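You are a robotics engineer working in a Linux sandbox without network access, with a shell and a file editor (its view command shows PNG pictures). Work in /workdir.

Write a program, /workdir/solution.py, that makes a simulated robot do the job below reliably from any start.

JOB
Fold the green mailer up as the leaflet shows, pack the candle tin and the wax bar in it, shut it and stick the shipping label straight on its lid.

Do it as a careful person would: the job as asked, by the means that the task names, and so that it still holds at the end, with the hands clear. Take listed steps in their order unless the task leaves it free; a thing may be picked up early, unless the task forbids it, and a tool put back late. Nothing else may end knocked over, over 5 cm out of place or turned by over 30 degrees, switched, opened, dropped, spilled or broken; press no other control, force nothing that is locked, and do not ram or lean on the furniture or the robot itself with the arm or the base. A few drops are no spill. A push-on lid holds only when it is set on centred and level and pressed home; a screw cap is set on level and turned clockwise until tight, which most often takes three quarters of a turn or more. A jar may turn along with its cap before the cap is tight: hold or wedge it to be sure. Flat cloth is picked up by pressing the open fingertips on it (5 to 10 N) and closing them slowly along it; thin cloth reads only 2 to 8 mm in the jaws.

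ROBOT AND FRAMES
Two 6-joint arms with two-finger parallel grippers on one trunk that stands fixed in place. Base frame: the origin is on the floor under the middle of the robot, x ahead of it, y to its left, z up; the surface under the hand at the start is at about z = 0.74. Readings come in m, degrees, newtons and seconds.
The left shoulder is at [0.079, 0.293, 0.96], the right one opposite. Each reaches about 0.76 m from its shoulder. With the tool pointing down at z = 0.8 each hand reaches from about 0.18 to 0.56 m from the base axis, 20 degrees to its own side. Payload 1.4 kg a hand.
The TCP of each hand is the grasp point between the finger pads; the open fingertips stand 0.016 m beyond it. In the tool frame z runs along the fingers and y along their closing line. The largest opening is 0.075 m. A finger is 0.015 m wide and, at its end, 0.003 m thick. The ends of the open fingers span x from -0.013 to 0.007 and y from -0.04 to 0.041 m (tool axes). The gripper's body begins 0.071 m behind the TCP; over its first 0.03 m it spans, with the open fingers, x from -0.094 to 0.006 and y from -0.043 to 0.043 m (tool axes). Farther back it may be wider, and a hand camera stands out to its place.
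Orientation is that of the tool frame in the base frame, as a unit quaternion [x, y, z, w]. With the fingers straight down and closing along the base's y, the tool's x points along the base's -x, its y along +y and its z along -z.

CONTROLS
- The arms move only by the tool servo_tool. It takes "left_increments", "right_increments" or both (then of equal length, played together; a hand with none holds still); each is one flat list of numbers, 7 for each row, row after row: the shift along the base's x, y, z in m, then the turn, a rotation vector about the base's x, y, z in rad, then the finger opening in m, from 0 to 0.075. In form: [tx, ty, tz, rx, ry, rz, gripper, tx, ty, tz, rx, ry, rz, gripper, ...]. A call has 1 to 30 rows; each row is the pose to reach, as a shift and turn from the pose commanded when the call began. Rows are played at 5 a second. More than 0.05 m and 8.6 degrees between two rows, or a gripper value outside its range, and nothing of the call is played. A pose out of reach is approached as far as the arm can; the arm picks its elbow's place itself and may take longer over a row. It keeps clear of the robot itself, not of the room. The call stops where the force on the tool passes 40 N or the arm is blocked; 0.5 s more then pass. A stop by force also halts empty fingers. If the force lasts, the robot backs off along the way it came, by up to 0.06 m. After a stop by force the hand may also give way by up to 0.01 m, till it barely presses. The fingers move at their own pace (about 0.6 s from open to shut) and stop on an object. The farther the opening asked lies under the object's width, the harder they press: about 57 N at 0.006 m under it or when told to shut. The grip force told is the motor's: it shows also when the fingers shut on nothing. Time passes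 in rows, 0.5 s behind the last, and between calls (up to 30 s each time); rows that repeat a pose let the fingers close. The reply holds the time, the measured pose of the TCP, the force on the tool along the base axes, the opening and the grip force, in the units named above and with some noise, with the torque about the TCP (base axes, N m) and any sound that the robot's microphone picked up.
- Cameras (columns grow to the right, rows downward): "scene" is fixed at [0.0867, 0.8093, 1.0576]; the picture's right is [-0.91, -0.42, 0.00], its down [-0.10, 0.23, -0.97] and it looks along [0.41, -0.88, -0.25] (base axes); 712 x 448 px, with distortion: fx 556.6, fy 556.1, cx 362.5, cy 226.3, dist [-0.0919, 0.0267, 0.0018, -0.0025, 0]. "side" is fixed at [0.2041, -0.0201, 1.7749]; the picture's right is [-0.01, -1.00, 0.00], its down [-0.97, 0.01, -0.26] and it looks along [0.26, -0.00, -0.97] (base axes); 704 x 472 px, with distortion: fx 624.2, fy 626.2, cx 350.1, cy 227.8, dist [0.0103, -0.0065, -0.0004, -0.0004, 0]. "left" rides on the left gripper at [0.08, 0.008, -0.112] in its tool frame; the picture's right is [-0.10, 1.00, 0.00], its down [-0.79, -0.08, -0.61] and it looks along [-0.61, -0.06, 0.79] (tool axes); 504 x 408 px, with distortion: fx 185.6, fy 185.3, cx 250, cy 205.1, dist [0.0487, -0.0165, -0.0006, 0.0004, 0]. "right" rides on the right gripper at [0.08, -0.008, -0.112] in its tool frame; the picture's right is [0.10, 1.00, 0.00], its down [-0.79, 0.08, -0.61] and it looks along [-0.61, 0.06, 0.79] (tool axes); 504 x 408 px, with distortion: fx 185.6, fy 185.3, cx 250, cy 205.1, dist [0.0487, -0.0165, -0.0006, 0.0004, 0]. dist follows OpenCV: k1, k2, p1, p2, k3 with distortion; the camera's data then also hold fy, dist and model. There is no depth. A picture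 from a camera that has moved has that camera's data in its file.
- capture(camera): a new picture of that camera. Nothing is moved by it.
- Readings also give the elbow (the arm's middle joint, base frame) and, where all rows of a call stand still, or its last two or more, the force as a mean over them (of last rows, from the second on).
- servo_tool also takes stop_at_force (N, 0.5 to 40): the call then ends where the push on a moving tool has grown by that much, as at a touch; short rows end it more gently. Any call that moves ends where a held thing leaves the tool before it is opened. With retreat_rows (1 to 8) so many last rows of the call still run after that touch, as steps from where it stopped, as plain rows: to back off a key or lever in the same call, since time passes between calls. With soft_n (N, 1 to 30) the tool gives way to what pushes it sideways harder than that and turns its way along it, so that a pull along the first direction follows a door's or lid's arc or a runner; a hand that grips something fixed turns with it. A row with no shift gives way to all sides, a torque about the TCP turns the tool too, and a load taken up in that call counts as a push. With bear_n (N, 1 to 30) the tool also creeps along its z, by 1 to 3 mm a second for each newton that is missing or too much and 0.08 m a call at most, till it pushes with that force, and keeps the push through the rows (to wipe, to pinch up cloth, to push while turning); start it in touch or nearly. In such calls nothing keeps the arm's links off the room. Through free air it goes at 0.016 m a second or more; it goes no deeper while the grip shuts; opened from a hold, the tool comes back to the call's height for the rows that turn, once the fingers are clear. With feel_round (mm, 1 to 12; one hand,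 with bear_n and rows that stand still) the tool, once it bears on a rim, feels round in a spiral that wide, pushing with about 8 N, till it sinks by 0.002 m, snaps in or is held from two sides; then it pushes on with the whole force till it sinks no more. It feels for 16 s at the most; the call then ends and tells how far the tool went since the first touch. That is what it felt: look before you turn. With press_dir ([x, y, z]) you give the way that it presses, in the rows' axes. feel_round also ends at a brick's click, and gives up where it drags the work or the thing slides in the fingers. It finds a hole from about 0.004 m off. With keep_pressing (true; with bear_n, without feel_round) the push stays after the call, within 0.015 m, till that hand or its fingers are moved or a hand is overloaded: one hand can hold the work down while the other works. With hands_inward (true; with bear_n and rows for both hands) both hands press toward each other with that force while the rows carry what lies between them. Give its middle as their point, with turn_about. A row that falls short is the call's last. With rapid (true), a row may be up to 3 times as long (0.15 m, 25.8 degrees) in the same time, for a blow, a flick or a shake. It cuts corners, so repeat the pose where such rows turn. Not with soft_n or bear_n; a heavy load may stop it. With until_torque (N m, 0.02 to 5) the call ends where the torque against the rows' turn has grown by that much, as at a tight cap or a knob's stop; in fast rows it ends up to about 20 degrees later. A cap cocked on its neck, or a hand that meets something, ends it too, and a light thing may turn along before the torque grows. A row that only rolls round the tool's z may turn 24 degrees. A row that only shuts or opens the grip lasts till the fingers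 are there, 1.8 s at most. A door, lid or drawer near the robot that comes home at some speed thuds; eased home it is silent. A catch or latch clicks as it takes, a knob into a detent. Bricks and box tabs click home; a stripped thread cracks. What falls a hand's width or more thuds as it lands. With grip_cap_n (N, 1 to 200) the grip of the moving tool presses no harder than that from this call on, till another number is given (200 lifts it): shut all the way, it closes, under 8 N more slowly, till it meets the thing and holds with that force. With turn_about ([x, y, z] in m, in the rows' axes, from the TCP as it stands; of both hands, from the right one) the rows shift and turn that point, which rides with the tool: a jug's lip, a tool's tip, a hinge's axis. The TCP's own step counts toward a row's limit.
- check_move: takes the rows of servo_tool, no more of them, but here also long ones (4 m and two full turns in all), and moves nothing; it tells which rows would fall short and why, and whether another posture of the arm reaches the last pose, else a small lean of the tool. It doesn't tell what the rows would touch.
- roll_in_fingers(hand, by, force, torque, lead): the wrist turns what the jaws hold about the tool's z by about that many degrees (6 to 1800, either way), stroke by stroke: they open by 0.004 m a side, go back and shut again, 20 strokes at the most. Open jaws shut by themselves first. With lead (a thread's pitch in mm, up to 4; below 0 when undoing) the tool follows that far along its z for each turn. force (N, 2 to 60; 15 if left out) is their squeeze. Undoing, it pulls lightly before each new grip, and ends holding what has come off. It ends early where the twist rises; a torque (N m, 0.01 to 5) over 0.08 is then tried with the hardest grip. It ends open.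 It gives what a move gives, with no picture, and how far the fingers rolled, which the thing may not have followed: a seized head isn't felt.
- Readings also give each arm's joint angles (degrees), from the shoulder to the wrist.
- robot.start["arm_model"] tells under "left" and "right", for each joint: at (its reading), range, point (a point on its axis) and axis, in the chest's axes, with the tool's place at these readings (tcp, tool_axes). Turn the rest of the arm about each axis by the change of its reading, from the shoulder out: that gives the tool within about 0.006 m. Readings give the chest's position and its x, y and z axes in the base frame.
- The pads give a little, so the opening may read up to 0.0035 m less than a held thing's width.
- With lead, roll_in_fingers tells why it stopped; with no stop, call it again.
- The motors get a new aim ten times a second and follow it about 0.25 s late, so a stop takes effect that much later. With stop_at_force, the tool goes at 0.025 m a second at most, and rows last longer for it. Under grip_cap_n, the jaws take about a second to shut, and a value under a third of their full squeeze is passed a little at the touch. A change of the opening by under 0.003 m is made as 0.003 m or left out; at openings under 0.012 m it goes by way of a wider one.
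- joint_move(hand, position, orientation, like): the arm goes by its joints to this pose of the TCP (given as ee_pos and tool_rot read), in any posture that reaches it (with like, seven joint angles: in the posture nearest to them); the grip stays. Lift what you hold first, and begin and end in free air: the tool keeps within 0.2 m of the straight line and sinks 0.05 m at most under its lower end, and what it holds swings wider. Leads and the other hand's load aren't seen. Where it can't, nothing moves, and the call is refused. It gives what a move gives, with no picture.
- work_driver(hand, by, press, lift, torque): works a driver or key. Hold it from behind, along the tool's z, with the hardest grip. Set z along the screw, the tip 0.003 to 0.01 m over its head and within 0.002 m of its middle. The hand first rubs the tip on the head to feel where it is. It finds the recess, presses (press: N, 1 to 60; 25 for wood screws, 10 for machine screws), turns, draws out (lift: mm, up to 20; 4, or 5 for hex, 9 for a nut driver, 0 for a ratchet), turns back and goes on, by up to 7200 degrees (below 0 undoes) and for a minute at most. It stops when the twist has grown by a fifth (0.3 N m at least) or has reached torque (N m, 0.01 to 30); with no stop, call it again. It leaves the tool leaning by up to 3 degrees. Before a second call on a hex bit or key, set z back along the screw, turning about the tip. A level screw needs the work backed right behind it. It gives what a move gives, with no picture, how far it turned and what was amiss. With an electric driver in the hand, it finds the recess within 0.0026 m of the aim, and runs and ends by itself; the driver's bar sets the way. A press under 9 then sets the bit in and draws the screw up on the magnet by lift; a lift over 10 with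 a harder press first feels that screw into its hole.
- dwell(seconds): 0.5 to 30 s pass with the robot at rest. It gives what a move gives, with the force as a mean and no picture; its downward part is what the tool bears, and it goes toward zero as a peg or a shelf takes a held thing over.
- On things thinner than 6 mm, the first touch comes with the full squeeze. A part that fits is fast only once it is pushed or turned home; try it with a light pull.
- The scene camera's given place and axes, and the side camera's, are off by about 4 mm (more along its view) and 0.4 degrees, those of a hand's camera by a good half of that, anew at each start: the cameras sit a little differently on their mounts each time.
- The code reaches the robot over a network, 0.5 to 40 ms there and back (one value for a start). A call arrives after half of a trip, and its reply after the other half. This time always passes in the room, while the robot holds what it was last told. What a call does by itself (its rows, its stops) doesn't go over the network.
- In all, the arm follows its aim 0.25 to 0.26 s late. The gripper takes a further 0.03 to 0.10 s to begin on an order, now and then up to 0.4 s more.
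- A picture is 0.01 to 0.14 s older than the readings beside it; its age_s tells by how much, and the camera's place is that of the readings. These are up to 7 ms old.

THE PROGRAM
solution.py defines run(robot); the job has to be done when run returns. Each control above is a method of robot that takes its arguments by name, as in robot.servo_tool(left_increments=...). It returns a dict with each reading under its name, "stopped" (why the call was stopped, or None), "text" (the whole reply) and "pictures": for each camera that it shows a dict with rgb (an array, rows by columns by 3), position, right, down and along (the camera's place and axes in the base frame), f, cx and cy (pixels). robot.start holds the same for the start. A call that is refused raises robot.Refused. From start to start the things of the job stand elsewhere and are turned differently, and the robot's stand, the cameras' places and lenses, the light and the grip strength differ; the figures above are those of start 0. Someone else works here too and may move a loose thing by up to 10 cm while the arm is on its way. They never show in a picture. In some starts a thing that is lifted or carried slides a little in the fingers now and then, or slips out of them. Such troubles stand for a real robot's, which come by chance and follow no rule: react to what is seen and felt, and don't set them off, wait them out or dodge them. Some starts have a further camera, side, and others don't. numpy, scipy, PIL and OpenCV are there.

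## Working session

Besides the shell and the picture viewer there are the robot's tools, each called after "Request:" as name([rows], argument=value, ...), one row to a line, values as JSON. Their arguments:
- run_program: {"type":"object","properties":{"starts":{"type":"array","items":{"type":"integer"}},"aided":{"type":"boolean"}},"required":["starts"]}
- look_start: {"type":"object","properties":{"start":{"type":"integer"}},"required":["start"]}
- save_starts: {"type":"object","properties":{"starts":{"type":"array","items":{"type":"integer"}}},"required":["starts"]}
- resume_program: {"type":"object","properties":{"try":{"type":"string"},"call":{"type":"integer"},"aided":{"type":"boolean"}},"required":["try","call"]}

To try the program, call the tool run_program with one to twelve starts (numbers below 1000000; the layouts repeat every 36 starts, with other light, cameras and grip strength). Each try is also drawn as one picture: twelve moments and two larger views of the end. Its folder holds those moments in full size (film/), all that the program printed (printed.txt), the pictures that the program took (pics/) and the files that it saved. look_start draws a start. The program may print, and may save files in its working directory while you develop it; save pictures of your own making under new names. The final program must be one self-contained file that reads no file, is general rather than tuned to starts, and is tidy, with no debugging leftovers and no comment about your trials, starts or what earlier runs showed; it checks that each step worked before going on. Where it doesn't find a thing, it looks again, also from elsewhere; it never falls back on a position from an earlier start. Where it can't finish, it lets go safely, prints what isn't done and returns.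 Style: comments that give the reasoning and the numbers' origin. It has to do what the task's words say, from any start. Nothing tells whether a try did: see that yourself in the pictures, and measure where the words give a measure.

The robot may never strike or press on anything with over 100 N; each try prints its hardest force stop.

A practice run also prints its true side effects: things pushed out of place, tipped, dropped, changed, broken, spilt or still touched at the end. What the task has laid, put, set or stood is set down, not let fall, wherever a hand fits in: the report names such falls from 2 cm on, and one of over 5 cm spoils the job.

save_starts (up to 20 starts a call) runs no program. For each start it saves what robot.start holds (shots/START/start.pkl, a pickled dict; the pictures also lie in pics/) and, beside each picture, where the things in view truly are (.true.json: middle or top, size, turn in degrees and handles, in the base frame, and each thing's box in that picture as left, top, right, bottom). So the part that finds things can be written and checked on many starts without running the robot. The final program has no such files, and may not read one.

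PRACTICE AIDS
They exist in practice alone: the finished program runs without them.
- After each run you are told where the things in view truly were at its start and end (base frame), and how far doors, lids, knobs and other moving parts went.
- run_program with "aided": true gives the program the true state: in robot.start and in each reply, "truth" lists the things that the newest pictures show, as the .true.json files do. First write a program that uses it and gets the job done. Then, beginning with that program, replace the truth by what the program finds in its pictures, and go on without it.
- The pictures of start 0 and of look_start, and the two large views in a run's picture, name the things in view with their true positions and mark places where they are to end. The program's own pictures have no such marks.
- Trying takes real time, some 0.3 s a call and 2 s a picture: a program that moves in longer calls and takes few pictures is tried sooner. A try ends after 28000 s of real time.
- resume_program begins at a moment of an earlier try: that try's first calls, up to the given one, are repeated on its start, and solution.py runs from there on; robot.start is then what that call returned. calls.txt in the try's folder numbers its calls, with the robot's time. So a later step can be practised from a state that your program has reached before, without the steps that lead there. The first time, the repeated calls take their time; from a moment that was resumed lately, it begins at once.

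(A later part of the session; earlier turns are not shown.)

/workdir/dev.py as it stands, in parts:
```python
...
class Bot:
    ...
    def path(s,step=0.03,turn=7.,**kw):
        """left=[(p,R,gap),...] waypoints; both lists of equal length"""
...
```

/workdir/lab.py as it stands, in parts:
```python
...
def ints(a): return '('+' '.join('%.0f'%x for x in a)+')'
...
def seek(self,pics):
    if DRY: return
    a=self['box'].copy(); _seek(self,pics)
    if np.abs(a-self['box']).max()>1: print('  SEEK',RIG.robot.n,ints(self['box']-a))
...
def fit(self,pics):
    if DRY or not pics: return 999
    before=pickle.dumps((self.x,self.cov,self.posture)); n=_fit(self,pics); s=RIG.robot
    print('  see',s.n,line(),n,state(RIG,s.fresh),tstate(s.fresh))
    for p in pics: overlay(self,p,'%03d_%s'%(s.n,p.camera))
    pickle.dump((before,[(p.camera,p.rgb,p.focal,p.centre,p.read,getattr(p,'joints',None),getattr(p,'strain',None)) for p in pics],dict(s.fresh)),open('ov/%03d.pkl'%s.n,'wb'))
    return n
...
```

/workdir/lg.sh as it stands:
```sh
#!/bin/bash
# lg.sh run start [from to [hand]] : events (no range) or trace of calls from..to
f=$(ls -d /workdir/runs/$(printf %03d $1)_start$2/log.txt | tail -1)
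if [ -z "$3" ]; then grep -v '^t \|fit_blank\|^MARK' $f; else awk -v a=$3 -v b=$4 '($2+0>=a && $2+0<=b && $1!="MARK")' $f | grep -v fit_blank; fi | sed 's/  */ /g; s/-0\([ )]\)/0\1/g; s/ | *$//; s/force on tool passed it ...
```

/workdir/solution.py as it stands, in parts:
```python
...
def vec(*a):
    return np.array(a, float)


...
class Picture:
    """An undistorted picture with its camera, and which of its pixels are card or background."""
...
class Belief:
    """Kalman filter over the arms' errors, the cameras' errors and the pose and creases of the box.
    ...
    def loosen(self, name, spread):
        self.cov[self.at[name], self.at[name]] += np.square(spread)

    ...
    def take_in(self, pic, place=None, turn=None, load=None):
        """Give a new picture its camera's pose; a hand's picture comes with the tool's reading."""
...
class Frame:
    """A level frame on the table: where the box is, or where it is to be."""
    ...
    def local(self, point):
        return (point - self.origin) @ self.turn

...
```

```bash
cd /workdir; cp sol_114.py solution.py; ./lg.sh 117 2021 | grep -v "EXTRA\|held thing\|chose" | awk '$1=="plan" || $2+0>=330' | sed -E 's/ [LR](top|in)=[-0-9]+(\/[-0-9]+)?\??//g' | cut -c1-120 | head -50
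```

```text
plan edge 248 fl(360 80 5)4/40 ba(360 100)16/6 le(365 90 -10)16/15 ea(370 30 -25)16/14 ri(375 100 -10)16/10 st(350 10 -2
 see 342 follow:42 381 err(1 -4 -1 0 0 -1) 
 see 362 follow:42 310 B=80/76 err(0 -4 -1 -1 0 1) 
 see 370 set_down:416 234 err(0 -2 -1 1 0 -1) 
 see 378 seat_wall:439 290 err(1 -2 -1 0 -1 -1) 
 SEEK 397 (0 -10 1 0 1 3)
 see 397 seat_wall:439 356 err(-1 -3 -1 0 0 -2) 
 see 415 lies_inside:39 315 err(0 -3 -1 0 0 -1) 
 saw 418 can 0.36 (323 472 0) err(-4 0 0)
 see 431 put_in:24 299 err(0 -3 -1 0 0 -1) 
 see 455 lies_inside:39 304 lid=15/11 err(0 -4 -1 0 0 -1) 
 see 459 lies_inside:39 329 lid=15/11 err(1 -3 -1 0 0 -1) 
 saw 462 wax 0.49 (496 404 0) err(-2 -4 1)
 see 475 put_in:24 338 lid=16/11 err(1 -3 -1 0 0 -1) 
 see 497 lies_inside:39 336 lid=16/11 err(0 -4 -1 0 0 -1) 
 see 503 hold_tuck:43 400 err(0 -3 -1 0 0 -1) 
 see 535 hold_tuck:43 387 err(0 -3 0 0 0 0) 
 see 567 pin:58 532 Lwing=100/93 err(0 -3 -1 0 0 0) 
 see 601 lead_tuck:116 406 Lwing=100/93 err(-1 -3 0 0 0 -1) 
 see 612 lead_tuck:123 348 Lwing=100/93 err(0 -4 0 0 0 -1) 
 see 641 close_once:171 632 lid=97/92? Rwing=90/97 err(-1 -3 0 0 0 0) 
 saw 644 lab 0.40 (505 -114 -33) err(1 -4 -9)
 see 661 view_lid:49 299 lid=100/92? Rwing=90/97 err(0 -4 0 0 0 0) 
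 sheet 666 0.84 (2 -3 9)
 sheet 670 0.85 (3 -3 9)
 see 757 view_lid:49 405 lid=104/92? Rwing=90/97 err(-1 -3 0 0 0 0) 
 stuck 757 0.92 (0 0 0)
 snap 769 
END 769 lab(-3 -20 64 1) lid=92 tuck=88 F=89 B=91 Lwing=93 Rwing=97
```

```bash
cd /workdir; cmp solution.py sol_114.py && echo same; cat > t_drift.py <<'E'
"""where the hand camera stood, relative to the box as the fixed cameras show it, in two tries of one start"""
from lab import *
import lab, json, copy, builtins
Belief.seek,Belief.choose,Belief.fit=lab._seek,lab._choose,lab._fit
marks=sorted(glob.glob('runs/117_start2021/mark*.pkl')); M=[m for m in marks if int(m[-7:-4])<=503][-1]
B0=pickle.load(open(M,'rb'))['belief']
def load(f,cam):
    j=json.load(open(f[:-3]+'json')); j=dict(j.get('camera_data',j)); j['rgb']=cv2.imread(f)[:,:,::-1].copy(); return Picture(cam,j),j
for run,lo,hi in(('114',385,552),('117',0,0)):
    fs=sorted(glob.glob('runs/%s_start2021/pics/*_scene.png'%run),key=lambda f:int(os.path.basename(f)[:3]))
    ns=[int(os.path.basename(f)[:3]) for f in fs]
    if run=='117':
        own=sorted(glob.glob('runs/117_start2021/pics/*_left.png'))
        last=[int(os.path.basename(f)[:3]) for f in own if abs(json.load(open(f[:-3]+'json')).get('camera_data',json.load(open(f[:-3]+'json')))['along'][1]+0.94)<0.05 and int(os.path.basename(f)[:3])>480][0]
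        lo,hi=last-135,last+2
    for n in ns:
        if not lo<=n<=hi: continue
        P='runs/%s_start2021/pics/'%run; B=copy.deepcopy(B0); pics=[load(P+'%03d_scene.png'%n,'scene')[0],load(P+'%03d_side.png'%(n+1),'side')[0]]
        for p in pics: B.take_in(p)
        B.loosen('box',vec(15,15,0,0,0,5)); B.loosen('lid',8); B.seek(pics); k=B.fit(pics); f=Frame(B['x'],B['y'],B['yaw'])
        h=[g for c in(L,R) for g in glob.glob(P+'%03d_%s.png'%(n-1,c))]
        j=load(h[0],L)[1] if h else None
        print(run,n,'box',ints([B['x'],B['y'],B['yaw']]),'lid %.0f'%B['lid'],k,h[0].split('_')[-1][0] if h else '',ints(f.local(1000*vec(*j['position']))) if h else '')
E
timeout 550 python3 t_drift.py 2>&1 | tail -26
```

```text
same
114 396 box (332 20 -18) lid 16 77 r (-2 -258 190)
114 404 box (419 74 -3) lid -2 189 l (-45 236 136)
114 412 box (433 72 -3) lid 3 216 r (-98 -154 232)
114 432 box (420 68 -3) lid 15 269 l (-77 167 233)
114 444 box (421 68 -3) lid 16 234 l (-155 25 168)
114 460 box (421 69 -3) lid 19 214 l (-152 -9 170)
114 484 box (428 68 -4) lid 12 223 l (-160 14 170)
114 488 box (428 68 -4) lid 12 221 l (-153 13 171)
114 504 box (428 68 -4) lid 12 259 l (-152 53 172)
114 525 box (433 69 -6) lid 12 223 l (-156 9 171)
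114 531 box (433 69 -6) lid 11 338 l (-17 161 290)
114 547 box (455 80 -15) lid 16 179 r (-144 -297 299)
114 551 box (455 80 -15) lid 16 143 l (-54 243 146)
117 406 box (421 74 -3) lid 17 163 l (-46 236 135)
117 414 box (421 74 -3) lid 17 202 r (-87 -152 232)
117 434 box (421 64 -3) lid 16 291 l (-76 171 231)
117 452 box (423 65 -3) lid 17 243 l (-156 20 170)
117 468 box (423 65 -2) lid 18 220 l (-149 -12 170)
117 492 box (430 65 -3) lid 13 219 l (-158 13 169)
117 496 box (430 65 -3) lid 14 218 l (-152 14 171)
117 512 box (430 65 -3) lid 13 240 l (-151 51 169)
117 534 box (439 66 -4) lid 13 230 l (-157 11 171)
117 540 box (439 66 -4) lid 13 316 l (-32 160 287)
```

```bash
cd /workdir && cmp solution.py sol_114.py && echo same && wc solution.py && grep -n -i -E "#dbg|truth|open\(|pickle|imwrite|\.save\(" solution.py | head; grep -n "def put_back" -A60 src/e_fold.py | head -120
```

```text
same
  2038  12797 101994 solution.py
421:    def put_back(self):
422-        """Bring the open box back if it has strayed from its place."""
423-        box, place = self.box(), self.places["shut"]
424-        if np.linalg.norm(box.origin - place.origin) > 30 or abs(wrap(box.yaw - place.yaw)) > 12:
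425-            self.seize_front(L)
426-            self.set_down()
427-
428-    def stand_up(self):
429-        self.stand_back()
430-        self.set_down()
431-
432-    def seat_wall(self, hand):
433-        """Press a side wall's top level; the click leaves its inner edge 2 mm high."""
434-        def over(z):
435-            return self.box().pose((-18, SIGN[hand] * 89, z), tool(hand, -8, 30, 90), SHUT)
436-
437-        with suppress(Trouble):
438-            self.move({hand: [over(150), over(110)]})
439-            self.look(hand, *self.fixed, slid=2)
440-            self.track({hand: [over(z) for z in (90, 78, 74)]})
441-            self.press(hand, 18)
442-            self.belief.expect(hand + " top", 92, 3)
443-            self.belief.expect(hand + " inner", 87, 3)
444-        self.nudge(hand, load=0 * Z)
445-        self.nudge(hand, 80 * Z)
446-
447-    def fold(self):
448-        attempt(self.raise_front, self.stand_off, 6)
449-        for step in (self.raise_back, lambda: self.fold_side(L), self.change_hands, lambda: self.fold_side(R),
450-                     self.stand_up):
451-            attempt(step, self.regain)
452-        self.retire(L)
453-        self.seat_wall(R)
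454-        self.stand_by()
455-        self.seat_wall(L)
456-        mark()  #dbg
```

```bash
cd /workdir && grep -n "def hold_tuck" -A95 src/g_shut.py; grep -n "^def " src/g_shut.py
```

```text
34:    def hold_tuck(self, hand):
35-        """Steady the box by the tuck flap, and hold it upright."""
36-        def near(reach, ahead=0, gap=56):
37-            lid, tuck = self.belief["lid"], self.belief["tuck"]
38-            return self.at_tuck(hand, lid, tuck, reach, gap, min(lid + tuck + ahead, 75))
39-
40-        self.move({hand: [self.box().pose((20, SIGN[hand] * 130, 240), tool(hand, 32, 15, 75), 40), near(85, 15)]})
41-        self.belief.loosen("lid", 4)
42-        self.belief.loosen("tuck", 4)
43-        self.look(hand, *self.fixed, slid=3)
44-        self.track({hand: [near(70, 10), near(45, 4), near(22), near(22, gap=30)]})
45-        self.shut(hand, 30)
46-        require(self.has_card(hand), "the fingers missed the tuck flap")
47-        self.move({hand: [self.at_tuck(hand, 0, 0, 22, 0, press=3)]})
48-        for name in ("lid", "tuck"):
49-            self.belief.expect(name, 0, 3)
50-
51-    def pin(self, hand, doubt=()):
52-        """Pin the box with one fingertip on a side wall and the other outside it, clear of the lid."""
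53-        def corner(back):
54-            way = self.box().pose((-22, SIGN[hand] * 88, 67), tool(hand, 50), 12, vec(0, -SIGN[hand] * 6, 16))
55-            return way._replace(place=way.place - back * way.turn[:, 2])
56-
57-        self.move({hand: [corner(80), corner(25)]})
58-        self.look(hand, *self.fixed, slid=3, doubt=doubt)
59-        self.track({hand: [corner(back) for back in (20, 12, 6, 2, 1)]})
60-        self.press(hand, 20, 1)
61-        require(self.point(hand)[2] > TABLE + 52, "the finger missed the side wall")
62-
63-    def crease_tuck(self, hand):
64-        """Break the held flap's crease; the wrist turns by 80 degrees, and the lid leans back for the rest.
65-
66-        Bending a crease backwards undoes its set, so the way back keeps the flap well folded.
67-        """
68-        for way in (((-4, 20), (-10, 45), (-16, 70), (-22, 92), (-28, 110)), ((-10, 80), (5, 62), (15, 52), (25, 43))):
69-            self.move({hand: [self.at_tuck(hand, lid, tuck, 22, 0) for lid, tuck in way]}, step=10)
70-        self.leave(hand, 36, 45)
71-        self.belief.expect("tuck", 50, 5)
72-        self.belief.expect("lid", 14, 5)
73-        self.creased.add("tuck")
74-        mark()  #dbg
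75-
76-    def crease_lid(self, hand):
77-        """Push the lid down once with the flap outside, so that it stays more than half shut.
78-
79-        The push is made on the pinned side, where it has little leverage to turn the box.
80-        """
81-        def behind(lid, reach=70, off=2):
82-            point = vec(45, -SIGN[hand] * 25, 64.5) + rot(-lid * Y) @ vec(off, 0, reach)
83-            return self.box().pose(point, tool(hand, 42, 10, 90), SHUT, vec(6, 0, 16))
84-
85-        lid = self.belief["lid"]
86-        self.move({hand: [self.box().pose((-70, 0, 215), tool(hand, 40, 35, 90), SHUT), behind(lid, 135, 20)]})
87-        self.track({hand: [behind(lid, 100, 22), behind(lid, 75, 18)]
88-                    + [behind(angle) for angle in np.linspace(lid, 86, 7)]})
89-        self.move({hand: [behind(angle) for angle in (70, 55, 35)]})
90-        self.belief.expect("lid", 45, 6)
91-        mark()  #dbg
92-
93-    def on_lid(self, hand, lid, point, finger, load):
94-        """The near (1) or far (-1) fingertip at this point of the lid's frame, pushing with this load.
95-
96-        The jaws are so wide that only one finger touches the card at a time.
97-        """
98-        s, turn = SIGN[hand], rot(-lid * Y)
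99-        return self.box().pose(vec(45, -s * 22, 64.5) + turn @ point, tool(hand, 32, 14, 90), 64,
100-                               vec(6, -finger * s * 32, 16), turn @ load)
101-
102-    def lead_tuck(self, hand):
103-        """Lead the tuck flap in behind the front wall with the near fingertip, which clings to it.
104-
105-        The flap's tip clears the wall from 111 degrees on, with the lid at under 54.  It must not be
106-        folded much further: its spring is what keeps the lid shut, and after 135 too little is left.
107-        """
108-        def on_flap(lid, tuck, above=0):
109-            turn = rot(-tuck * Y)
110-            push = np.interp(tuck, (55, 110), (0.5, 3)) * (above == 0)
111-            point = 89.5 * Z + turn @ vec(2 + above, 0, np.interp(tuck, (55, 100), (38, 31)))
112-            return self.on_lid(hand, lid, point, 1, -push * turn @ X)
113-
114-        self.move({hand: [on_flap(self.belief["lid"] - 5, self.belief["tuck"] - 5, above) for above in (55, 30)]})
115-        self.belief.loosen("tuck", 5)
116-        self.look(hand, *self.fixed, slid=4, doubt=["lid"])
117-        lid, tuck = self.belief["lid"], self.belief["tuck"]
118-        way = [(lid, tuck, above) for above in (14, 7, 0)]
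119-        way += [(np.interp(angle, (60, 100), (lid, 45)), angle) for angle in (60, 70, 80, 90, 100) if angle > tuck]
120-        self.track({hand: [on_flap(*step) for step in way]}, step=6)
121-        self.belief.expect("lid", 45, 5)
122-        self.belief.expect("tuck", 100, 8)
123-        self.look(hand, *self.fixed, slid=1, doubt=["lid", "tuck"])
124-        print('  flap', ints([self.belief["lid"], self.belief["tuck"]]), [self.robot.fresh.get(k, {}).get('now') for k in ('lid', 'tuck')])  #dbg
125-        require(self.belief["lid"] > 30 and self.belief["tuck"] > 78, "the finger lost the tuck flap")
126-        fold = self.fold_to + 0.7 * np.clip(100 - self.belief["tuck"], -10, 12)  # as the finger is seen to be off
127-        self.fold_to += 5  # a flap that stays outside is folded further the next time
128-        way = [(45, fold - 10), (45, fold - 5), (45, fold), (50, fold), (56, fold), (62, fold)]
129-        self.track({hand: [on_flap(*step) for step in way]}, step=6)
```

```bash
cd /workdir && ls runs | tail -22 | tr '\n' ' '; echo; sed -n 1,33p src/g_shut.py; sed -n 129,260p src/g_shut.py
```

```text
107_start1010 108_start1010 109_start1010 110_start216 111_start216 112_start237 113_start1010 114_start2016 114_start2021 114_start2025 114_start2026 114_start2027 114_start2030 114_start2033 114_start2036 114_start2040 114_start2042 114_start2044 114_start2046 115_start2021 116_start2021 117_start2021 


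# ------------------------------------------------------------------------------ shutting

class Shutting(Packing):

    def at_wing(self, hand, wing, gap, reach=30, lid=0, up=56, off=0):
        """The near fingertip on the outer face of a wing; the far one is behind the lid."""
        s = SIGN[hand]
        point = vec(-reach * sin(wing) + off * cos(wing), s * (82.5 + reach * cos(wing) + off * sin(wing)), up)
        return self.box().pose(vec(45, 0, 64.5) + rot(-lid * Y) @ point, tool(hand, 55, 0.7 * lid, 90), gap,
                               vec(-6, -s * gap / 2, 16))

    def crease_wing(self, hand):
        """Push a wing round, then pinch it flat against the lid, so that it stays well folded."""
        self.move({hand: [self.at_wing(hand, 0, 20, 80, up=100), self.at_wing(hand, 0, 20, 75, off=25)]})
        self.settle({hand: self.at_wing(hand, 0, 20, off=25)}, 1)
        self.track({hand: [self.at_wing(hand, wing, gap, off=4) for wing, gap in (
            (0, 20), (30, 30), (60, 45), (90, 48), (120, 42), (145, 32), (165, 20), (174, 10))]})
        self.shut(hand, 20)
        self.track({hand: [self.at_wing(hand, wing, gap, off=4) for wing, gap in (
            (150, 32), (120, 44), (90, 50), (60, 50))]})
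        self.move({hand: [self.at_wing(hand, 20, 50, 60, up=70)]})
        self.belief.expect(f"{hand} wing", 92, 3)
        self.creased.add(hand)

    def at_tuck(self, hand, lid, tuck, reach, gap, ahead=None, push=0, press=0):
        """Fingertips so far along the tuck flap; they push the lid shut, or press it on its crease."""
        turn = rot(-lid * Y)
        point = vec(45, SIGN[hand] * 15, 64.5) + turn @ (89.5 * Z + rot(-tuck * Y) @ Z * reach)
        return self.box().pose(point, tool(hand, 32, lid + tuck if ahead is None else ahead, 90), gap,
                               load=turn @ vec(-push, 0, -press))

        self.track({hand: [on_flap(*step) for step in way]}, step=6)

    def press_lid(self, hand):
        """Take the lid down with the far fingertip, while the near one passes over the front wall."""
        self.track({hand: [self.on_lid(hand, lid, vec(2, 0, reach), -1, -push * X) for lid, reach, push in (
            (52, 48, 0), (58, 62, 0), (65, 66, 2), (71, 66, 3), (77, 66, 3), (82, 66, 3), (87, 66, 3))]}, 0.4)
        self.press(hand, 12)

    def crease_wings(self):
        """Each hand creases the wing on its side while the other holds the tuck flap; the right one last."""
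        if R not in self.creased:
            self.move({R: [self.box().pose((0, -170, 200), tool(R, 30, 0, 60), 20)]})
            self.hold_tuck(L)
            self.crease_wing(R)
            self.leave(L, by=36)
            self.move({L: [self.box().pose((40, 170, 220), tool(L, 40, 10, 90), 20)]})
        self.hold_tuck(R)
        if L not in self.creased:
            self.crease_wing(L)
        mark()  #dbg

    def close_once(self):
        if "tuck" in self.creased:
            self.pin(L)
        else:
            self.put_back()
            self.crease_wings()
            self.pin(L, ["left wing", "right wing"])
            self.creased = {side for side in SIGN if self.belief[side + " wing"] > 70}
            require(len(self.creased) == 2, "a wing stayed out")
            self.crease_tuck(R)
        if self.belief["lid"] < 33:
            self.crease_lid(R)
        if self.belief["lid"] < 64:  # with the lid any lower the flap is inside already
            self.lead_tuck(R)
        else:
            self.move({R: [self.on_lid(R, lid, vec(2, 0, reach), -1, 0 * X) for lid, reach in ((20, 120), (40, 70))]})
        self.press_lid(R)
        self.leave(R, 64)
        self.leave(L, 12)
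        for name, angle in (("lid", 91), ("tuck", 90), ("left wing", 90), ("right wing", 90)):
            self.belief.expect(name, angle, 2)
        self.look(L, R, *self.fixed, slid=6, doubt=["lid", "tuck"])
        require(self.belief["lid"] > 84, "the lid did not stay shut")
        mark()  #dbg

    def see_lid(self):
        self.retire(L, R)
        self.look(L, R, *self.fixed, slid=6, doubt=["lid", "tuck"])

    def close(self):
        self.creased, self.fold_to = set(), 115
        self.move({L: [self.box().pose((-30, 33, 180), tool(L, 0, 30), 40)]})
        attempt(self.close_once, self.see_lid)
```

```bash
cd /workdir && grep -n "def seize_front" -A26 src/e_fold.py; grep -n "def set_down" -A26 src/e_fold.py; grep -n "def stand_off" -A14 src/*.py | cut -d- -f3-; grep -n "^def attempt" -A22 src/*.py | cut -d- -f3-; grep -n "def look" -A50 src/c_move.py; cat runs/114_start2021/printed.txt | tail -20
```

```text
356:    def seize_front(self, hand):
357-        """Take hold of the raised front wall from above."""
358-        def over(height, gap=40):
359-            way = self.wall_grip(self.box(), self.belief["front"], gap=gap, hand=hand)
360-            return way._replace(place=way.place - height * way.turn[:, 2])
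361-
362-        self.move({hand: [self.box().pose((-30, SIGN[hand] * 130, 110), tool(hand, 30, 10, 45), 26), over(65)]})
363-        self.follow(hand, *self.fixed)
364-        self.track({hand: [over(55), over(30), over(8), over(0, 20)]})
365-        self.grip_front(hand)
366-
367-    def change_hands(self):
368-        """Pass the front wall from the right hand to the left."""
369-        if L not in self.holds:
370-            self.seize_front(L)
371-        if R in self.holds:
372-            self.let_go(R)
373-        self.nudge(L, load=-3 * Z)
374-        self.move({R: [self.box().pose((-40, -160, 115), tool(R, 30, 0, 0), SHUT)]})
375-        mark()  #dbg
376-
377-    def stand_back(self):
378-        """Push the back wall upright from behind, where its ears snap under the wall tops.
379-
380-        The lid's crease would give way before that, so the last push is made on the wall itself.
381-        """
382-        def behind(wall, high, v=62, off=7, lean=10, force=0):
410:    def set_down(self):
411-        """Leave the box where it is to be packed and shut."""
412-        self.stand_by()
413-        self.steer(self.places["shut"], 91)
414-        self.follow()
415-        self.let_go(L)
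416-        self.look(L, *self.fixed, slid=3, doubt=["front"])
417-        require(self.belief["front"] > 80, "the front wall did not snap upright")
418-        self.belief.expect("front", 90, 1)
419-        mark()  #dbg
420-
421-    def put_back(self):
422-        """Bring the open box back if it has strayed from its place."""
423-        box, place = self.box(), self.places["shut"]
424-        if np.linalg.norm(box.origin - place.origin) > 30 or abs(wrap(box.yaw - place.yaw)) > 12:
425-            self.seize_front(L)
426-            self.set_down()
427-
428-    def stand_up(self):
429-        self.stand_back()
430-        self.set_down()
431-
432-    def seat_wall(self, hand):
433-        """Press a side wall's top level; the click leaves its inner edge 2 mm high."""
434-        def over(z):
435-            return self.box().pose((-18, SIGN[hand] * 89, z), tool(hand, -8, 30, 90), SHUT)
436-
src/e_fold.py:175:    def stand_off(self):
        """After a mishap with the flat blank: take both hands away, and see how far the work has got."""
        self.work_farther_out()
        self.retire(L, R)
        self.belief.loosen("right front ear", 6)
        self.look(L, R, *self.fixed, slid=6, doubt=["front", "right front ear"])

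    def regain(self):
        """After a mishap with the box in hand: take the free hand away, and grip anew if need be."""
        hand = self.holder
        self.work_farther_out()
        self.retire(OTHER[hand])
        with suppress(Trouble):
            if hand in self.holds:
                self.steer(self.box(), 80)
src/a_model.py:33:def attempt(step, recover, tries=4):
    """Do a step; where it fails, put things in order and do it again."""
    for left in range(tries - 1, -1, -1):
        try:
            if left < tries - 1:
                recover()
            return step()
        except Trouble as trouble:
            failed(trouble)  #dbg
            if not left:
                raise
            print(f"Trying again, because {trouble}.")


def vec(*a):
    return np.array(a, float)


def unit(a):
    return a / (np.linalg.norm(a, axis=-1, keepdims=True) + 1e-12)


def sin(a):
230:    def look(self, *cameras, slid=0.0, doubt=()):
231-        """Fit the box in new pictures.
232-
233-        It may have slid by so many mm since the last ones, or been moved if no hand holds it, and
234-        the creases in doubt may be at any angle.
235-        """
236-        self.belief.loosen("box", vec(slid, slid, 0, 0, 0, slid / 3))
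237-        pics = [self.picture(camera) for camera in cameras]
238-        if pics:
239-            self.belief.seek(pics)
240-            if doubt:
241-                self.belief.choose(pics, doubt)
242-            self.belief.fit(pics)
243-        return pics
Trying again, because the fingers missed the tuck flap.
Trying again, because the arm was stopped (stopped in row 1 (left hand): the force on the tool passed its limit at 43 N (the readings are from after the stop); the commanded pose is now the measured one).
Trying again, because the arm was stopped (stopped in row 1 (left hand): the force on the tool passed its limit at 42 N (the readings are from after the stop); the commanded pose is now the measured one).
Not done: shutting the lid, sticking on the label, because the arm was stopped (stopped in row 1 (left hand): the force on the tool passed its limit at 42 N (the readings are from after the stop); the commanded pose is now the measured one).
```

```bash
cd /workdir && for r in 115 116 117; do echo "== $r"; ls runs/${r}_start2021 | tr '\n' ' '; echo; wc -l runs/${r}_start2021/calls.txt; head -c 500 runs/${r}_start2021/printed.txt; echo; done; sed -n 488,520p runs/114_start2021/calls.txt | cut -c1-170; ls runs/114_start2021/pics | tail -42 | grep png | tr '\n' ' '; cat rs.sh; cat t_drift.py | head -50
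```

```text
== 115
calls.txt film film.png pics printed.txt solution.py 
493 runs/115_start2021/calls.txt
time: 585.9 left_ee_pos: [0.4345, 0.104, 0.9776] left_tool_rot: [0.729, 0.602, -0.071, 0.318] left_force: [3.2, -0.9, 0.9] left_torque: [0.01, 0.07, -0.02] left_finger_gap: 0.0563 left_grip_force: 0.1 left_joint angles: [24.1, 8.1, 0.0, 102.1, 38.5, 67.2, -70.

== 116
calls.txt film film.png pics printed.txt solution.py 
501 runs/116_start2021/calls.txt
time: 597.5 left_ee_pos: [0.4217, 0.1043, 0.9092] left_tool_rot: [0.724, 0.623, -0.118, 0.271] left_force: [-2.5, 1.3, 4.6] left_mean force: [-1.96, 2.0, 5.41] left_torque: [-0.01, -0.1, 0.04] left_finger_gap: 0.0 left_grip_force:

== 117
calls.txt film film.png log.txt mark028.pkl mark060.pkl mark098.pkl mark112.pkl mark123.pkl mark150.pkl mark168.pkl mark186.pkl mark209.pkl mark232.pkl mark245.pkl mark263.pkl mark281.pkl mark301.pkl mark337.pkl mark370.pkl mark411.pkl mark455.pkl mark497.pkl mark563.pkl mark586.pkl mark597.pkl mark641.pkl ov pics printed.txt solution.py 
769 runs/117_start2021/calls.txt

488 573.2 s capture
489 573.2 s capture
490 579.8 s servo_tool
491 582.1 s servo_tool
492 585.9 s servo_tool
493 585.9 s capture
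494 585.9 s capture
495 586.0 s capture
496 592.7 s servo_tool
497 593.5 s servo_tool
498 594.2 s servo_tool
499 595.2 s servo_tool
500 597.5 s servo_tool
501 598.5 s servo_tool
502 599.4 s servo_tool
503 600.3 s servo_tool
504 601.0 s servo_tool
505 601.8 s servo_tool
506 602.5 s servo_tool
507 606.6 s servo_tool
508 606.6 s capture
509 606.6 s capture
510 606.6 s capture
511 606.7 s capture
512 619.5 s servo_tool
513 619.5 s capture
514 619.5 s capture
515 619.5 s capture
516 626.7 s servo_tool
517 627.4 s servo_tool
518 628.1 s servo_tool
519 629.3 s servo_tool
520 630.1 s servo_tool
545_left.png 546_right.png 547_scene.png 548_side.png 550_left.png 551_scene.png 552_side.png 564_left.png 565_right.png 566_scene.png 567_side.png 569_left.png 570_scene.png 571_side.png 583_left.png 584_right.png 585_scene.png 586_side.png 588_left.png 589_scene.png 590_side.png #!/bin/bash
# rs.sh run start call 'code' : solution.py that resumes ; rs.sh : whole job
if [ -z "$1" ]; then B='begin(robot)'; C='r.lay_out(); mark(); r.fold(); r.pack(); r.close(); r.label(); r.withdraw()'; else B="begin(robot,($1,$2,$3))"; C="$4"; fi
cat > /workdir/solution.py <<F
import sys; sys.path.insert(0,'/workdir')
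from lab import *
def run(robot):
    r=$B
    def job():
        $C
    guard(job)
F
"""where the hand camera stood, relative to the box as the fixed cameras show it, in two tries of one start"""
from lab import *
import lab, json, copy, builtins
Belief.seek,Belief.choose,Belief.fit=lab._seek,lab._choose,lab._fit
marks=sorted(glob.glob('runs/117_start2021/mark*.pkl')); M=[m for m in marks if int(m[-7:-4])<=503][-1]
B0=pickle.load(open(M,'rb'))['belief']
def load(f,cam):
    j=json.load(open(f[:-3]+'json')); j=dict(j.get('camera_data',j)); j['rgb']=cv2.imread(f)[:,:,::-1].copy(); return Picture(cam,j),j
for run,lo,hi in(('114',385,552),('117',0,0)):
    fs=sorted(glob.glob('runs/%s_start2021/pics/*_scene.png'%run),key=lambda f:int(os.path.basename(f)[:3]))
    ns=[int(os.path.basename(f)[:3]) for f in fs]
    if run=='117':
        own=sorted(glob.glob('runs/117_start2021/pics/*_left.png'))
        last=[int(os.path.basename(f)[:3]) for f in own if abs(json.load(open(f[:-3]+'json')).get('camera_data',json.load(open(f[:-3]+'json')))['along'][1]+0.94)<0.05 and int(os.path.basename(f)[:3])>480][0]
        lo,hi=last-135,last+2
    for n in ns:
        if not lo<=n<=hi: continue
        P='runs/%s_start2021/pics/'%run; B=copy.deepcopy(B0); pics=[load(P+'%03d_scene.png'%n,'scene')[0],load(P+'%03d_side.png'%(n+1),'side')[0]]
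        for p in pics: B.take_in(p)
        B.loosen('box',vec(15,15,0,0,0,5)); B.loosen('lid',8); B.seek(pics); k=B.fit(pics); f=Frame(B['x'],B['y'],B['yaw'])
        h=[g for c in(L,R) for g in glob.glob(P+'%03d_%s.png'%(n-1,c))]
        j=load(h[0],L)[1] if h else None
        print(run,n,'box',ints([B['x'],B['y'],B['yaw']]),'lid %.0f'%B['lid'],k,h[0].split('_')[-1][0] if h else '',ints(f.local(1000*vec(*j['position']))) if h else '')
```

```bash
cd /workdir && grep -n "^class \|    def " src/b_see.py; grep -n "def seek" -A48 src/b_see.py | cut -d- -f2-; grep -n "def fit" -A70 src/b_see.py | cut -d- -f2-
```

```text
13:class Picture:
16:    def __init__(self, camera, data):
34:    def project(self, points, pose=None):
39:    def rays(self, pixels):
44:    def sample(image, pixels):
48:    def colours(self):
68:class Belief:
82:    def __init__(self, rest):
103:    def __getitem__(self, name):
106:    def spread(self, name):
109:    def expect(self, name, value, spread):
116:    def loosen(self, name, spread):
119:    def kept(self, hand, axes):
123:    def true_pose(self, hand, place, turn, load):
130:    def read_pose(self, hand, place, turn, load):
139:    def poses(self, x=None):
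143:    def camera_pose(self, pic, x):
153:    def take_in(self, pic, place=None, turn=None, load=None):
166:    def outline(self, pic):
188:    def slopes(self, pic, panels, points, normals):
190:        def pixels(x, poses=None, pose=None):
207:    def edges(pic, pixels, normals, reach):
221:    def fit(self, pics):
250:    def misfit(self, pics, names):
252:        def posed(values):
257:        def area(values):
273:    def choose(self, pics, names):
290:    def seek(self, pics):
290:    def seek(self, pics):
        """Follow the box if the pictures show it well away from where it should be."""
        names = ("x", "y", "yaw")
        area = self.misfit(pics, names)
        best = start = vec(*(self[name] for name in names))
        moves = np.vstack([level_grid((-1, 0, 1), (-1, 0, 1), 0).reshape(-1, 3), 0.3 * Z, -0.3 * Z])
        for step in (80, 40, 40, 20, 20, 10, 10, 10, 5):
            best = min(best + step * moves, key=area)
        if np.linalg.norm((best - start) * vec(1, 1, 3)) > 12 and area(best) < 0.8 * area(start):
            self.expect("box", (*best[:2], TABLE, 0, 0, best[2]), (8, 8, 0.5, 0.5, 0.5, 3))


MAP_CELL = 4.0
MAP_X, MAP_Y = np.arange(-100, 1000, MAP_CELL), np.arange(-700, 800, MAP_CELL)


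def from_above(pic, image, height=TABLE):
    """An image of this picture laid on a level plane, on the grid MAP_X by MAP_Y."""
    return pic.sample(image, pic.project(level_grid(MAP_X, MAP_Y, height)))


def find_blank(pics):
    """(x, y, yaw) where the flat blank fits the pictures best, and the share of it that was seen."""
    votes = sum(from_above(pic, pic.card * 1.0 - pic.bare) for pic in pics).clip(-1, 1)
    shape = cv2.resize((CHART >= 0).astype(np.float32), None, fx=1 / MAP_CELL, fy=1 / MAP_CELL,
                       interpolation=cv2.INTER_AREA)
    shape, middle = np.pad(shape, 8), len(shape) / 2 + 7.5
    best = (-1, None)
    for yaw in range(-180, 180, 3):
        turned = cv2.warpAffine(shape, cv2.getRotationMatrix2D((middle, middle), yaw, 1), shape.shape)
        score = cv2.matchTemplate(votes, turned, cv2.TM_CCORR) / shape.sum()
        i, j = np.unravel_index(score.argmax(), score.shape)
        place = vec(MAP_X[i], MAP_Y[j]) + middle * MAP_CELL
        best = max(best, (score[i, j], (*place, yaw)), key=lambda b: b[0])
    return best[1], best[0]


def patch(u0, u1, v0, v1):
    """Weights of a rectangle with soft borders."""
    return lambda u, v: ramp(np.minimum.reduce([u - u0, u1 - u, v - v0, v1 - v]), -1, 1)


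def ring(inner, outer):
    return lambda u, v: ramp(np.hypot(u, v), inner - 1, inner + 1) * ramp(np.hypot(u, v), outer + 1, outer - 1)


def border(u1, v1, wide):
    return lambda u, v: patch(-u1 - wide, u1 + wide, -v1 - wide, v1 + wide)(u, v) - patch(-u1, u1, -v1, v1)(u, v)

221:    def fit(self, pics):
        """Fit everything to the card's outline in these pictures, coarse to fine.

        Returns the number of outline points that were found where the result has them.
        """
        prior, weight = self.x.copy(), np.linalg.inv(self.cov)
        total, gaps = weight, np.zeros(0)
        for reach in (26, 18, 12, 8, 5, 3, 3):
            rows, gaps = [np.zeros((0, len(prior)))], [[]]
            for pic in pics:
                panels, points, normals = self.outline(pic)
                if len(points):
                    pixels, slopes = self.slopes(pic, panels, points, normals)
                    likely = 3 + 3 * np.sqrt(np.sum(slopes @ self.cov * slopes, 1))
                    found = self.edges(pic, pixels, normals, np.minimum(likely, reach))
                    rows.append(slopes[np.isfinite(found)])
                    gaps.append(found[np.isfinite(found)])
            rows, gaps, step = np.vstack(rows), np.concatenate(gaps), np.zeros(len(prior))
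            for _ in range(4):
                # Neighbours share their errors, so each point counts as good to 1.5 px only.
                trust = 1 / 1.5 ** 2 / (1 + ((gaps - rows @ step) / (reach / 4)) ** 2)
                total = weight + rows.T * trust @ rows
                step = np.linalg.solve(total, rows.T * trust @ gaps + weight @ (prior - self.x))
            self.x += step
            for pic in pics:
                pic.turn, pic.eye = self.camera_pose(pic, self.x)
        self.cov = np.linalg.inv(total)
        return int(np.sum(np.abs(gaps) < 1.5))

    def misfit(self, pics, names):
        """A function of these values that tells the area, in mm squared, where box and pictures disagree."""
        def posed(values):
            x = self.x.copy()
            x[[self.at[name] for name in names]] = values
            return self.poses(x)

        def area(values):
            poses = posed(values)
            return sum(np.sum(meets_card(eye, rays, poses, np.flatnonzero(moving)) != card) * cell
                       for eye, rays, card, cell in views)

        views, moving = [], np.any(posed(1)[0] != posed(2)[0], (1, 2))
        for pic in pics:
            size = np.linalg.norm(self["box"][:3] - pic.eye) / pic.focal[0]
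            stride = max(1, round(3.5 / size))
            card, bare = pic.card[::stride, ::stride], pic.bare[::stride, ::stride]
            rays = pic.rays(stride * np.argwhere(card | bare)[:, ::-1])
            near = np.linalg.norm(np.cross(unit(rays), self["box"][:3] - pic.eye), axis=1) < 270
            near &= ~meets_card(pic.eye, rays, self.poses(), np.flatnonzero(~moving))
            views.append((pic.eye, rays[near], card[card | bare][near], (stride * size) ** 2))
        return area

    def choose(self, pics, names):
        """Take for these creases the angles that together explain the pictures best.

        Where they show little, the expected angles win: a degree off them costs 6 mm squared.
        """
        area = self.misfit(pics, names)
        best = expected = vec(*(self[name] for name in names))
        most = vec(*(180 if "ear" in name or "wing" in name else 125 for name in names))
        for steps in (range(-126, 127, 18), range(-12, 13, 6)):
            trials = best + np.array(list(product(steps, repeat=len(names))))
            best = min(trials[np.all((trials > -45) & (trials < most), 1)],
                       key=lambda angles: area(angles) + 6 * np.abs(angles - expected).sum())
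        for name, angle in zip(names, best):
            if abs(angle - self[name]) > 12:  # anything less is left to the fit, which is finer
                self.expect(name, angle, 3)
            self.loosen(name, 4)

    def seek(self, pics):
        """Follow the box if the pictures show it well away from where it should be."""
```

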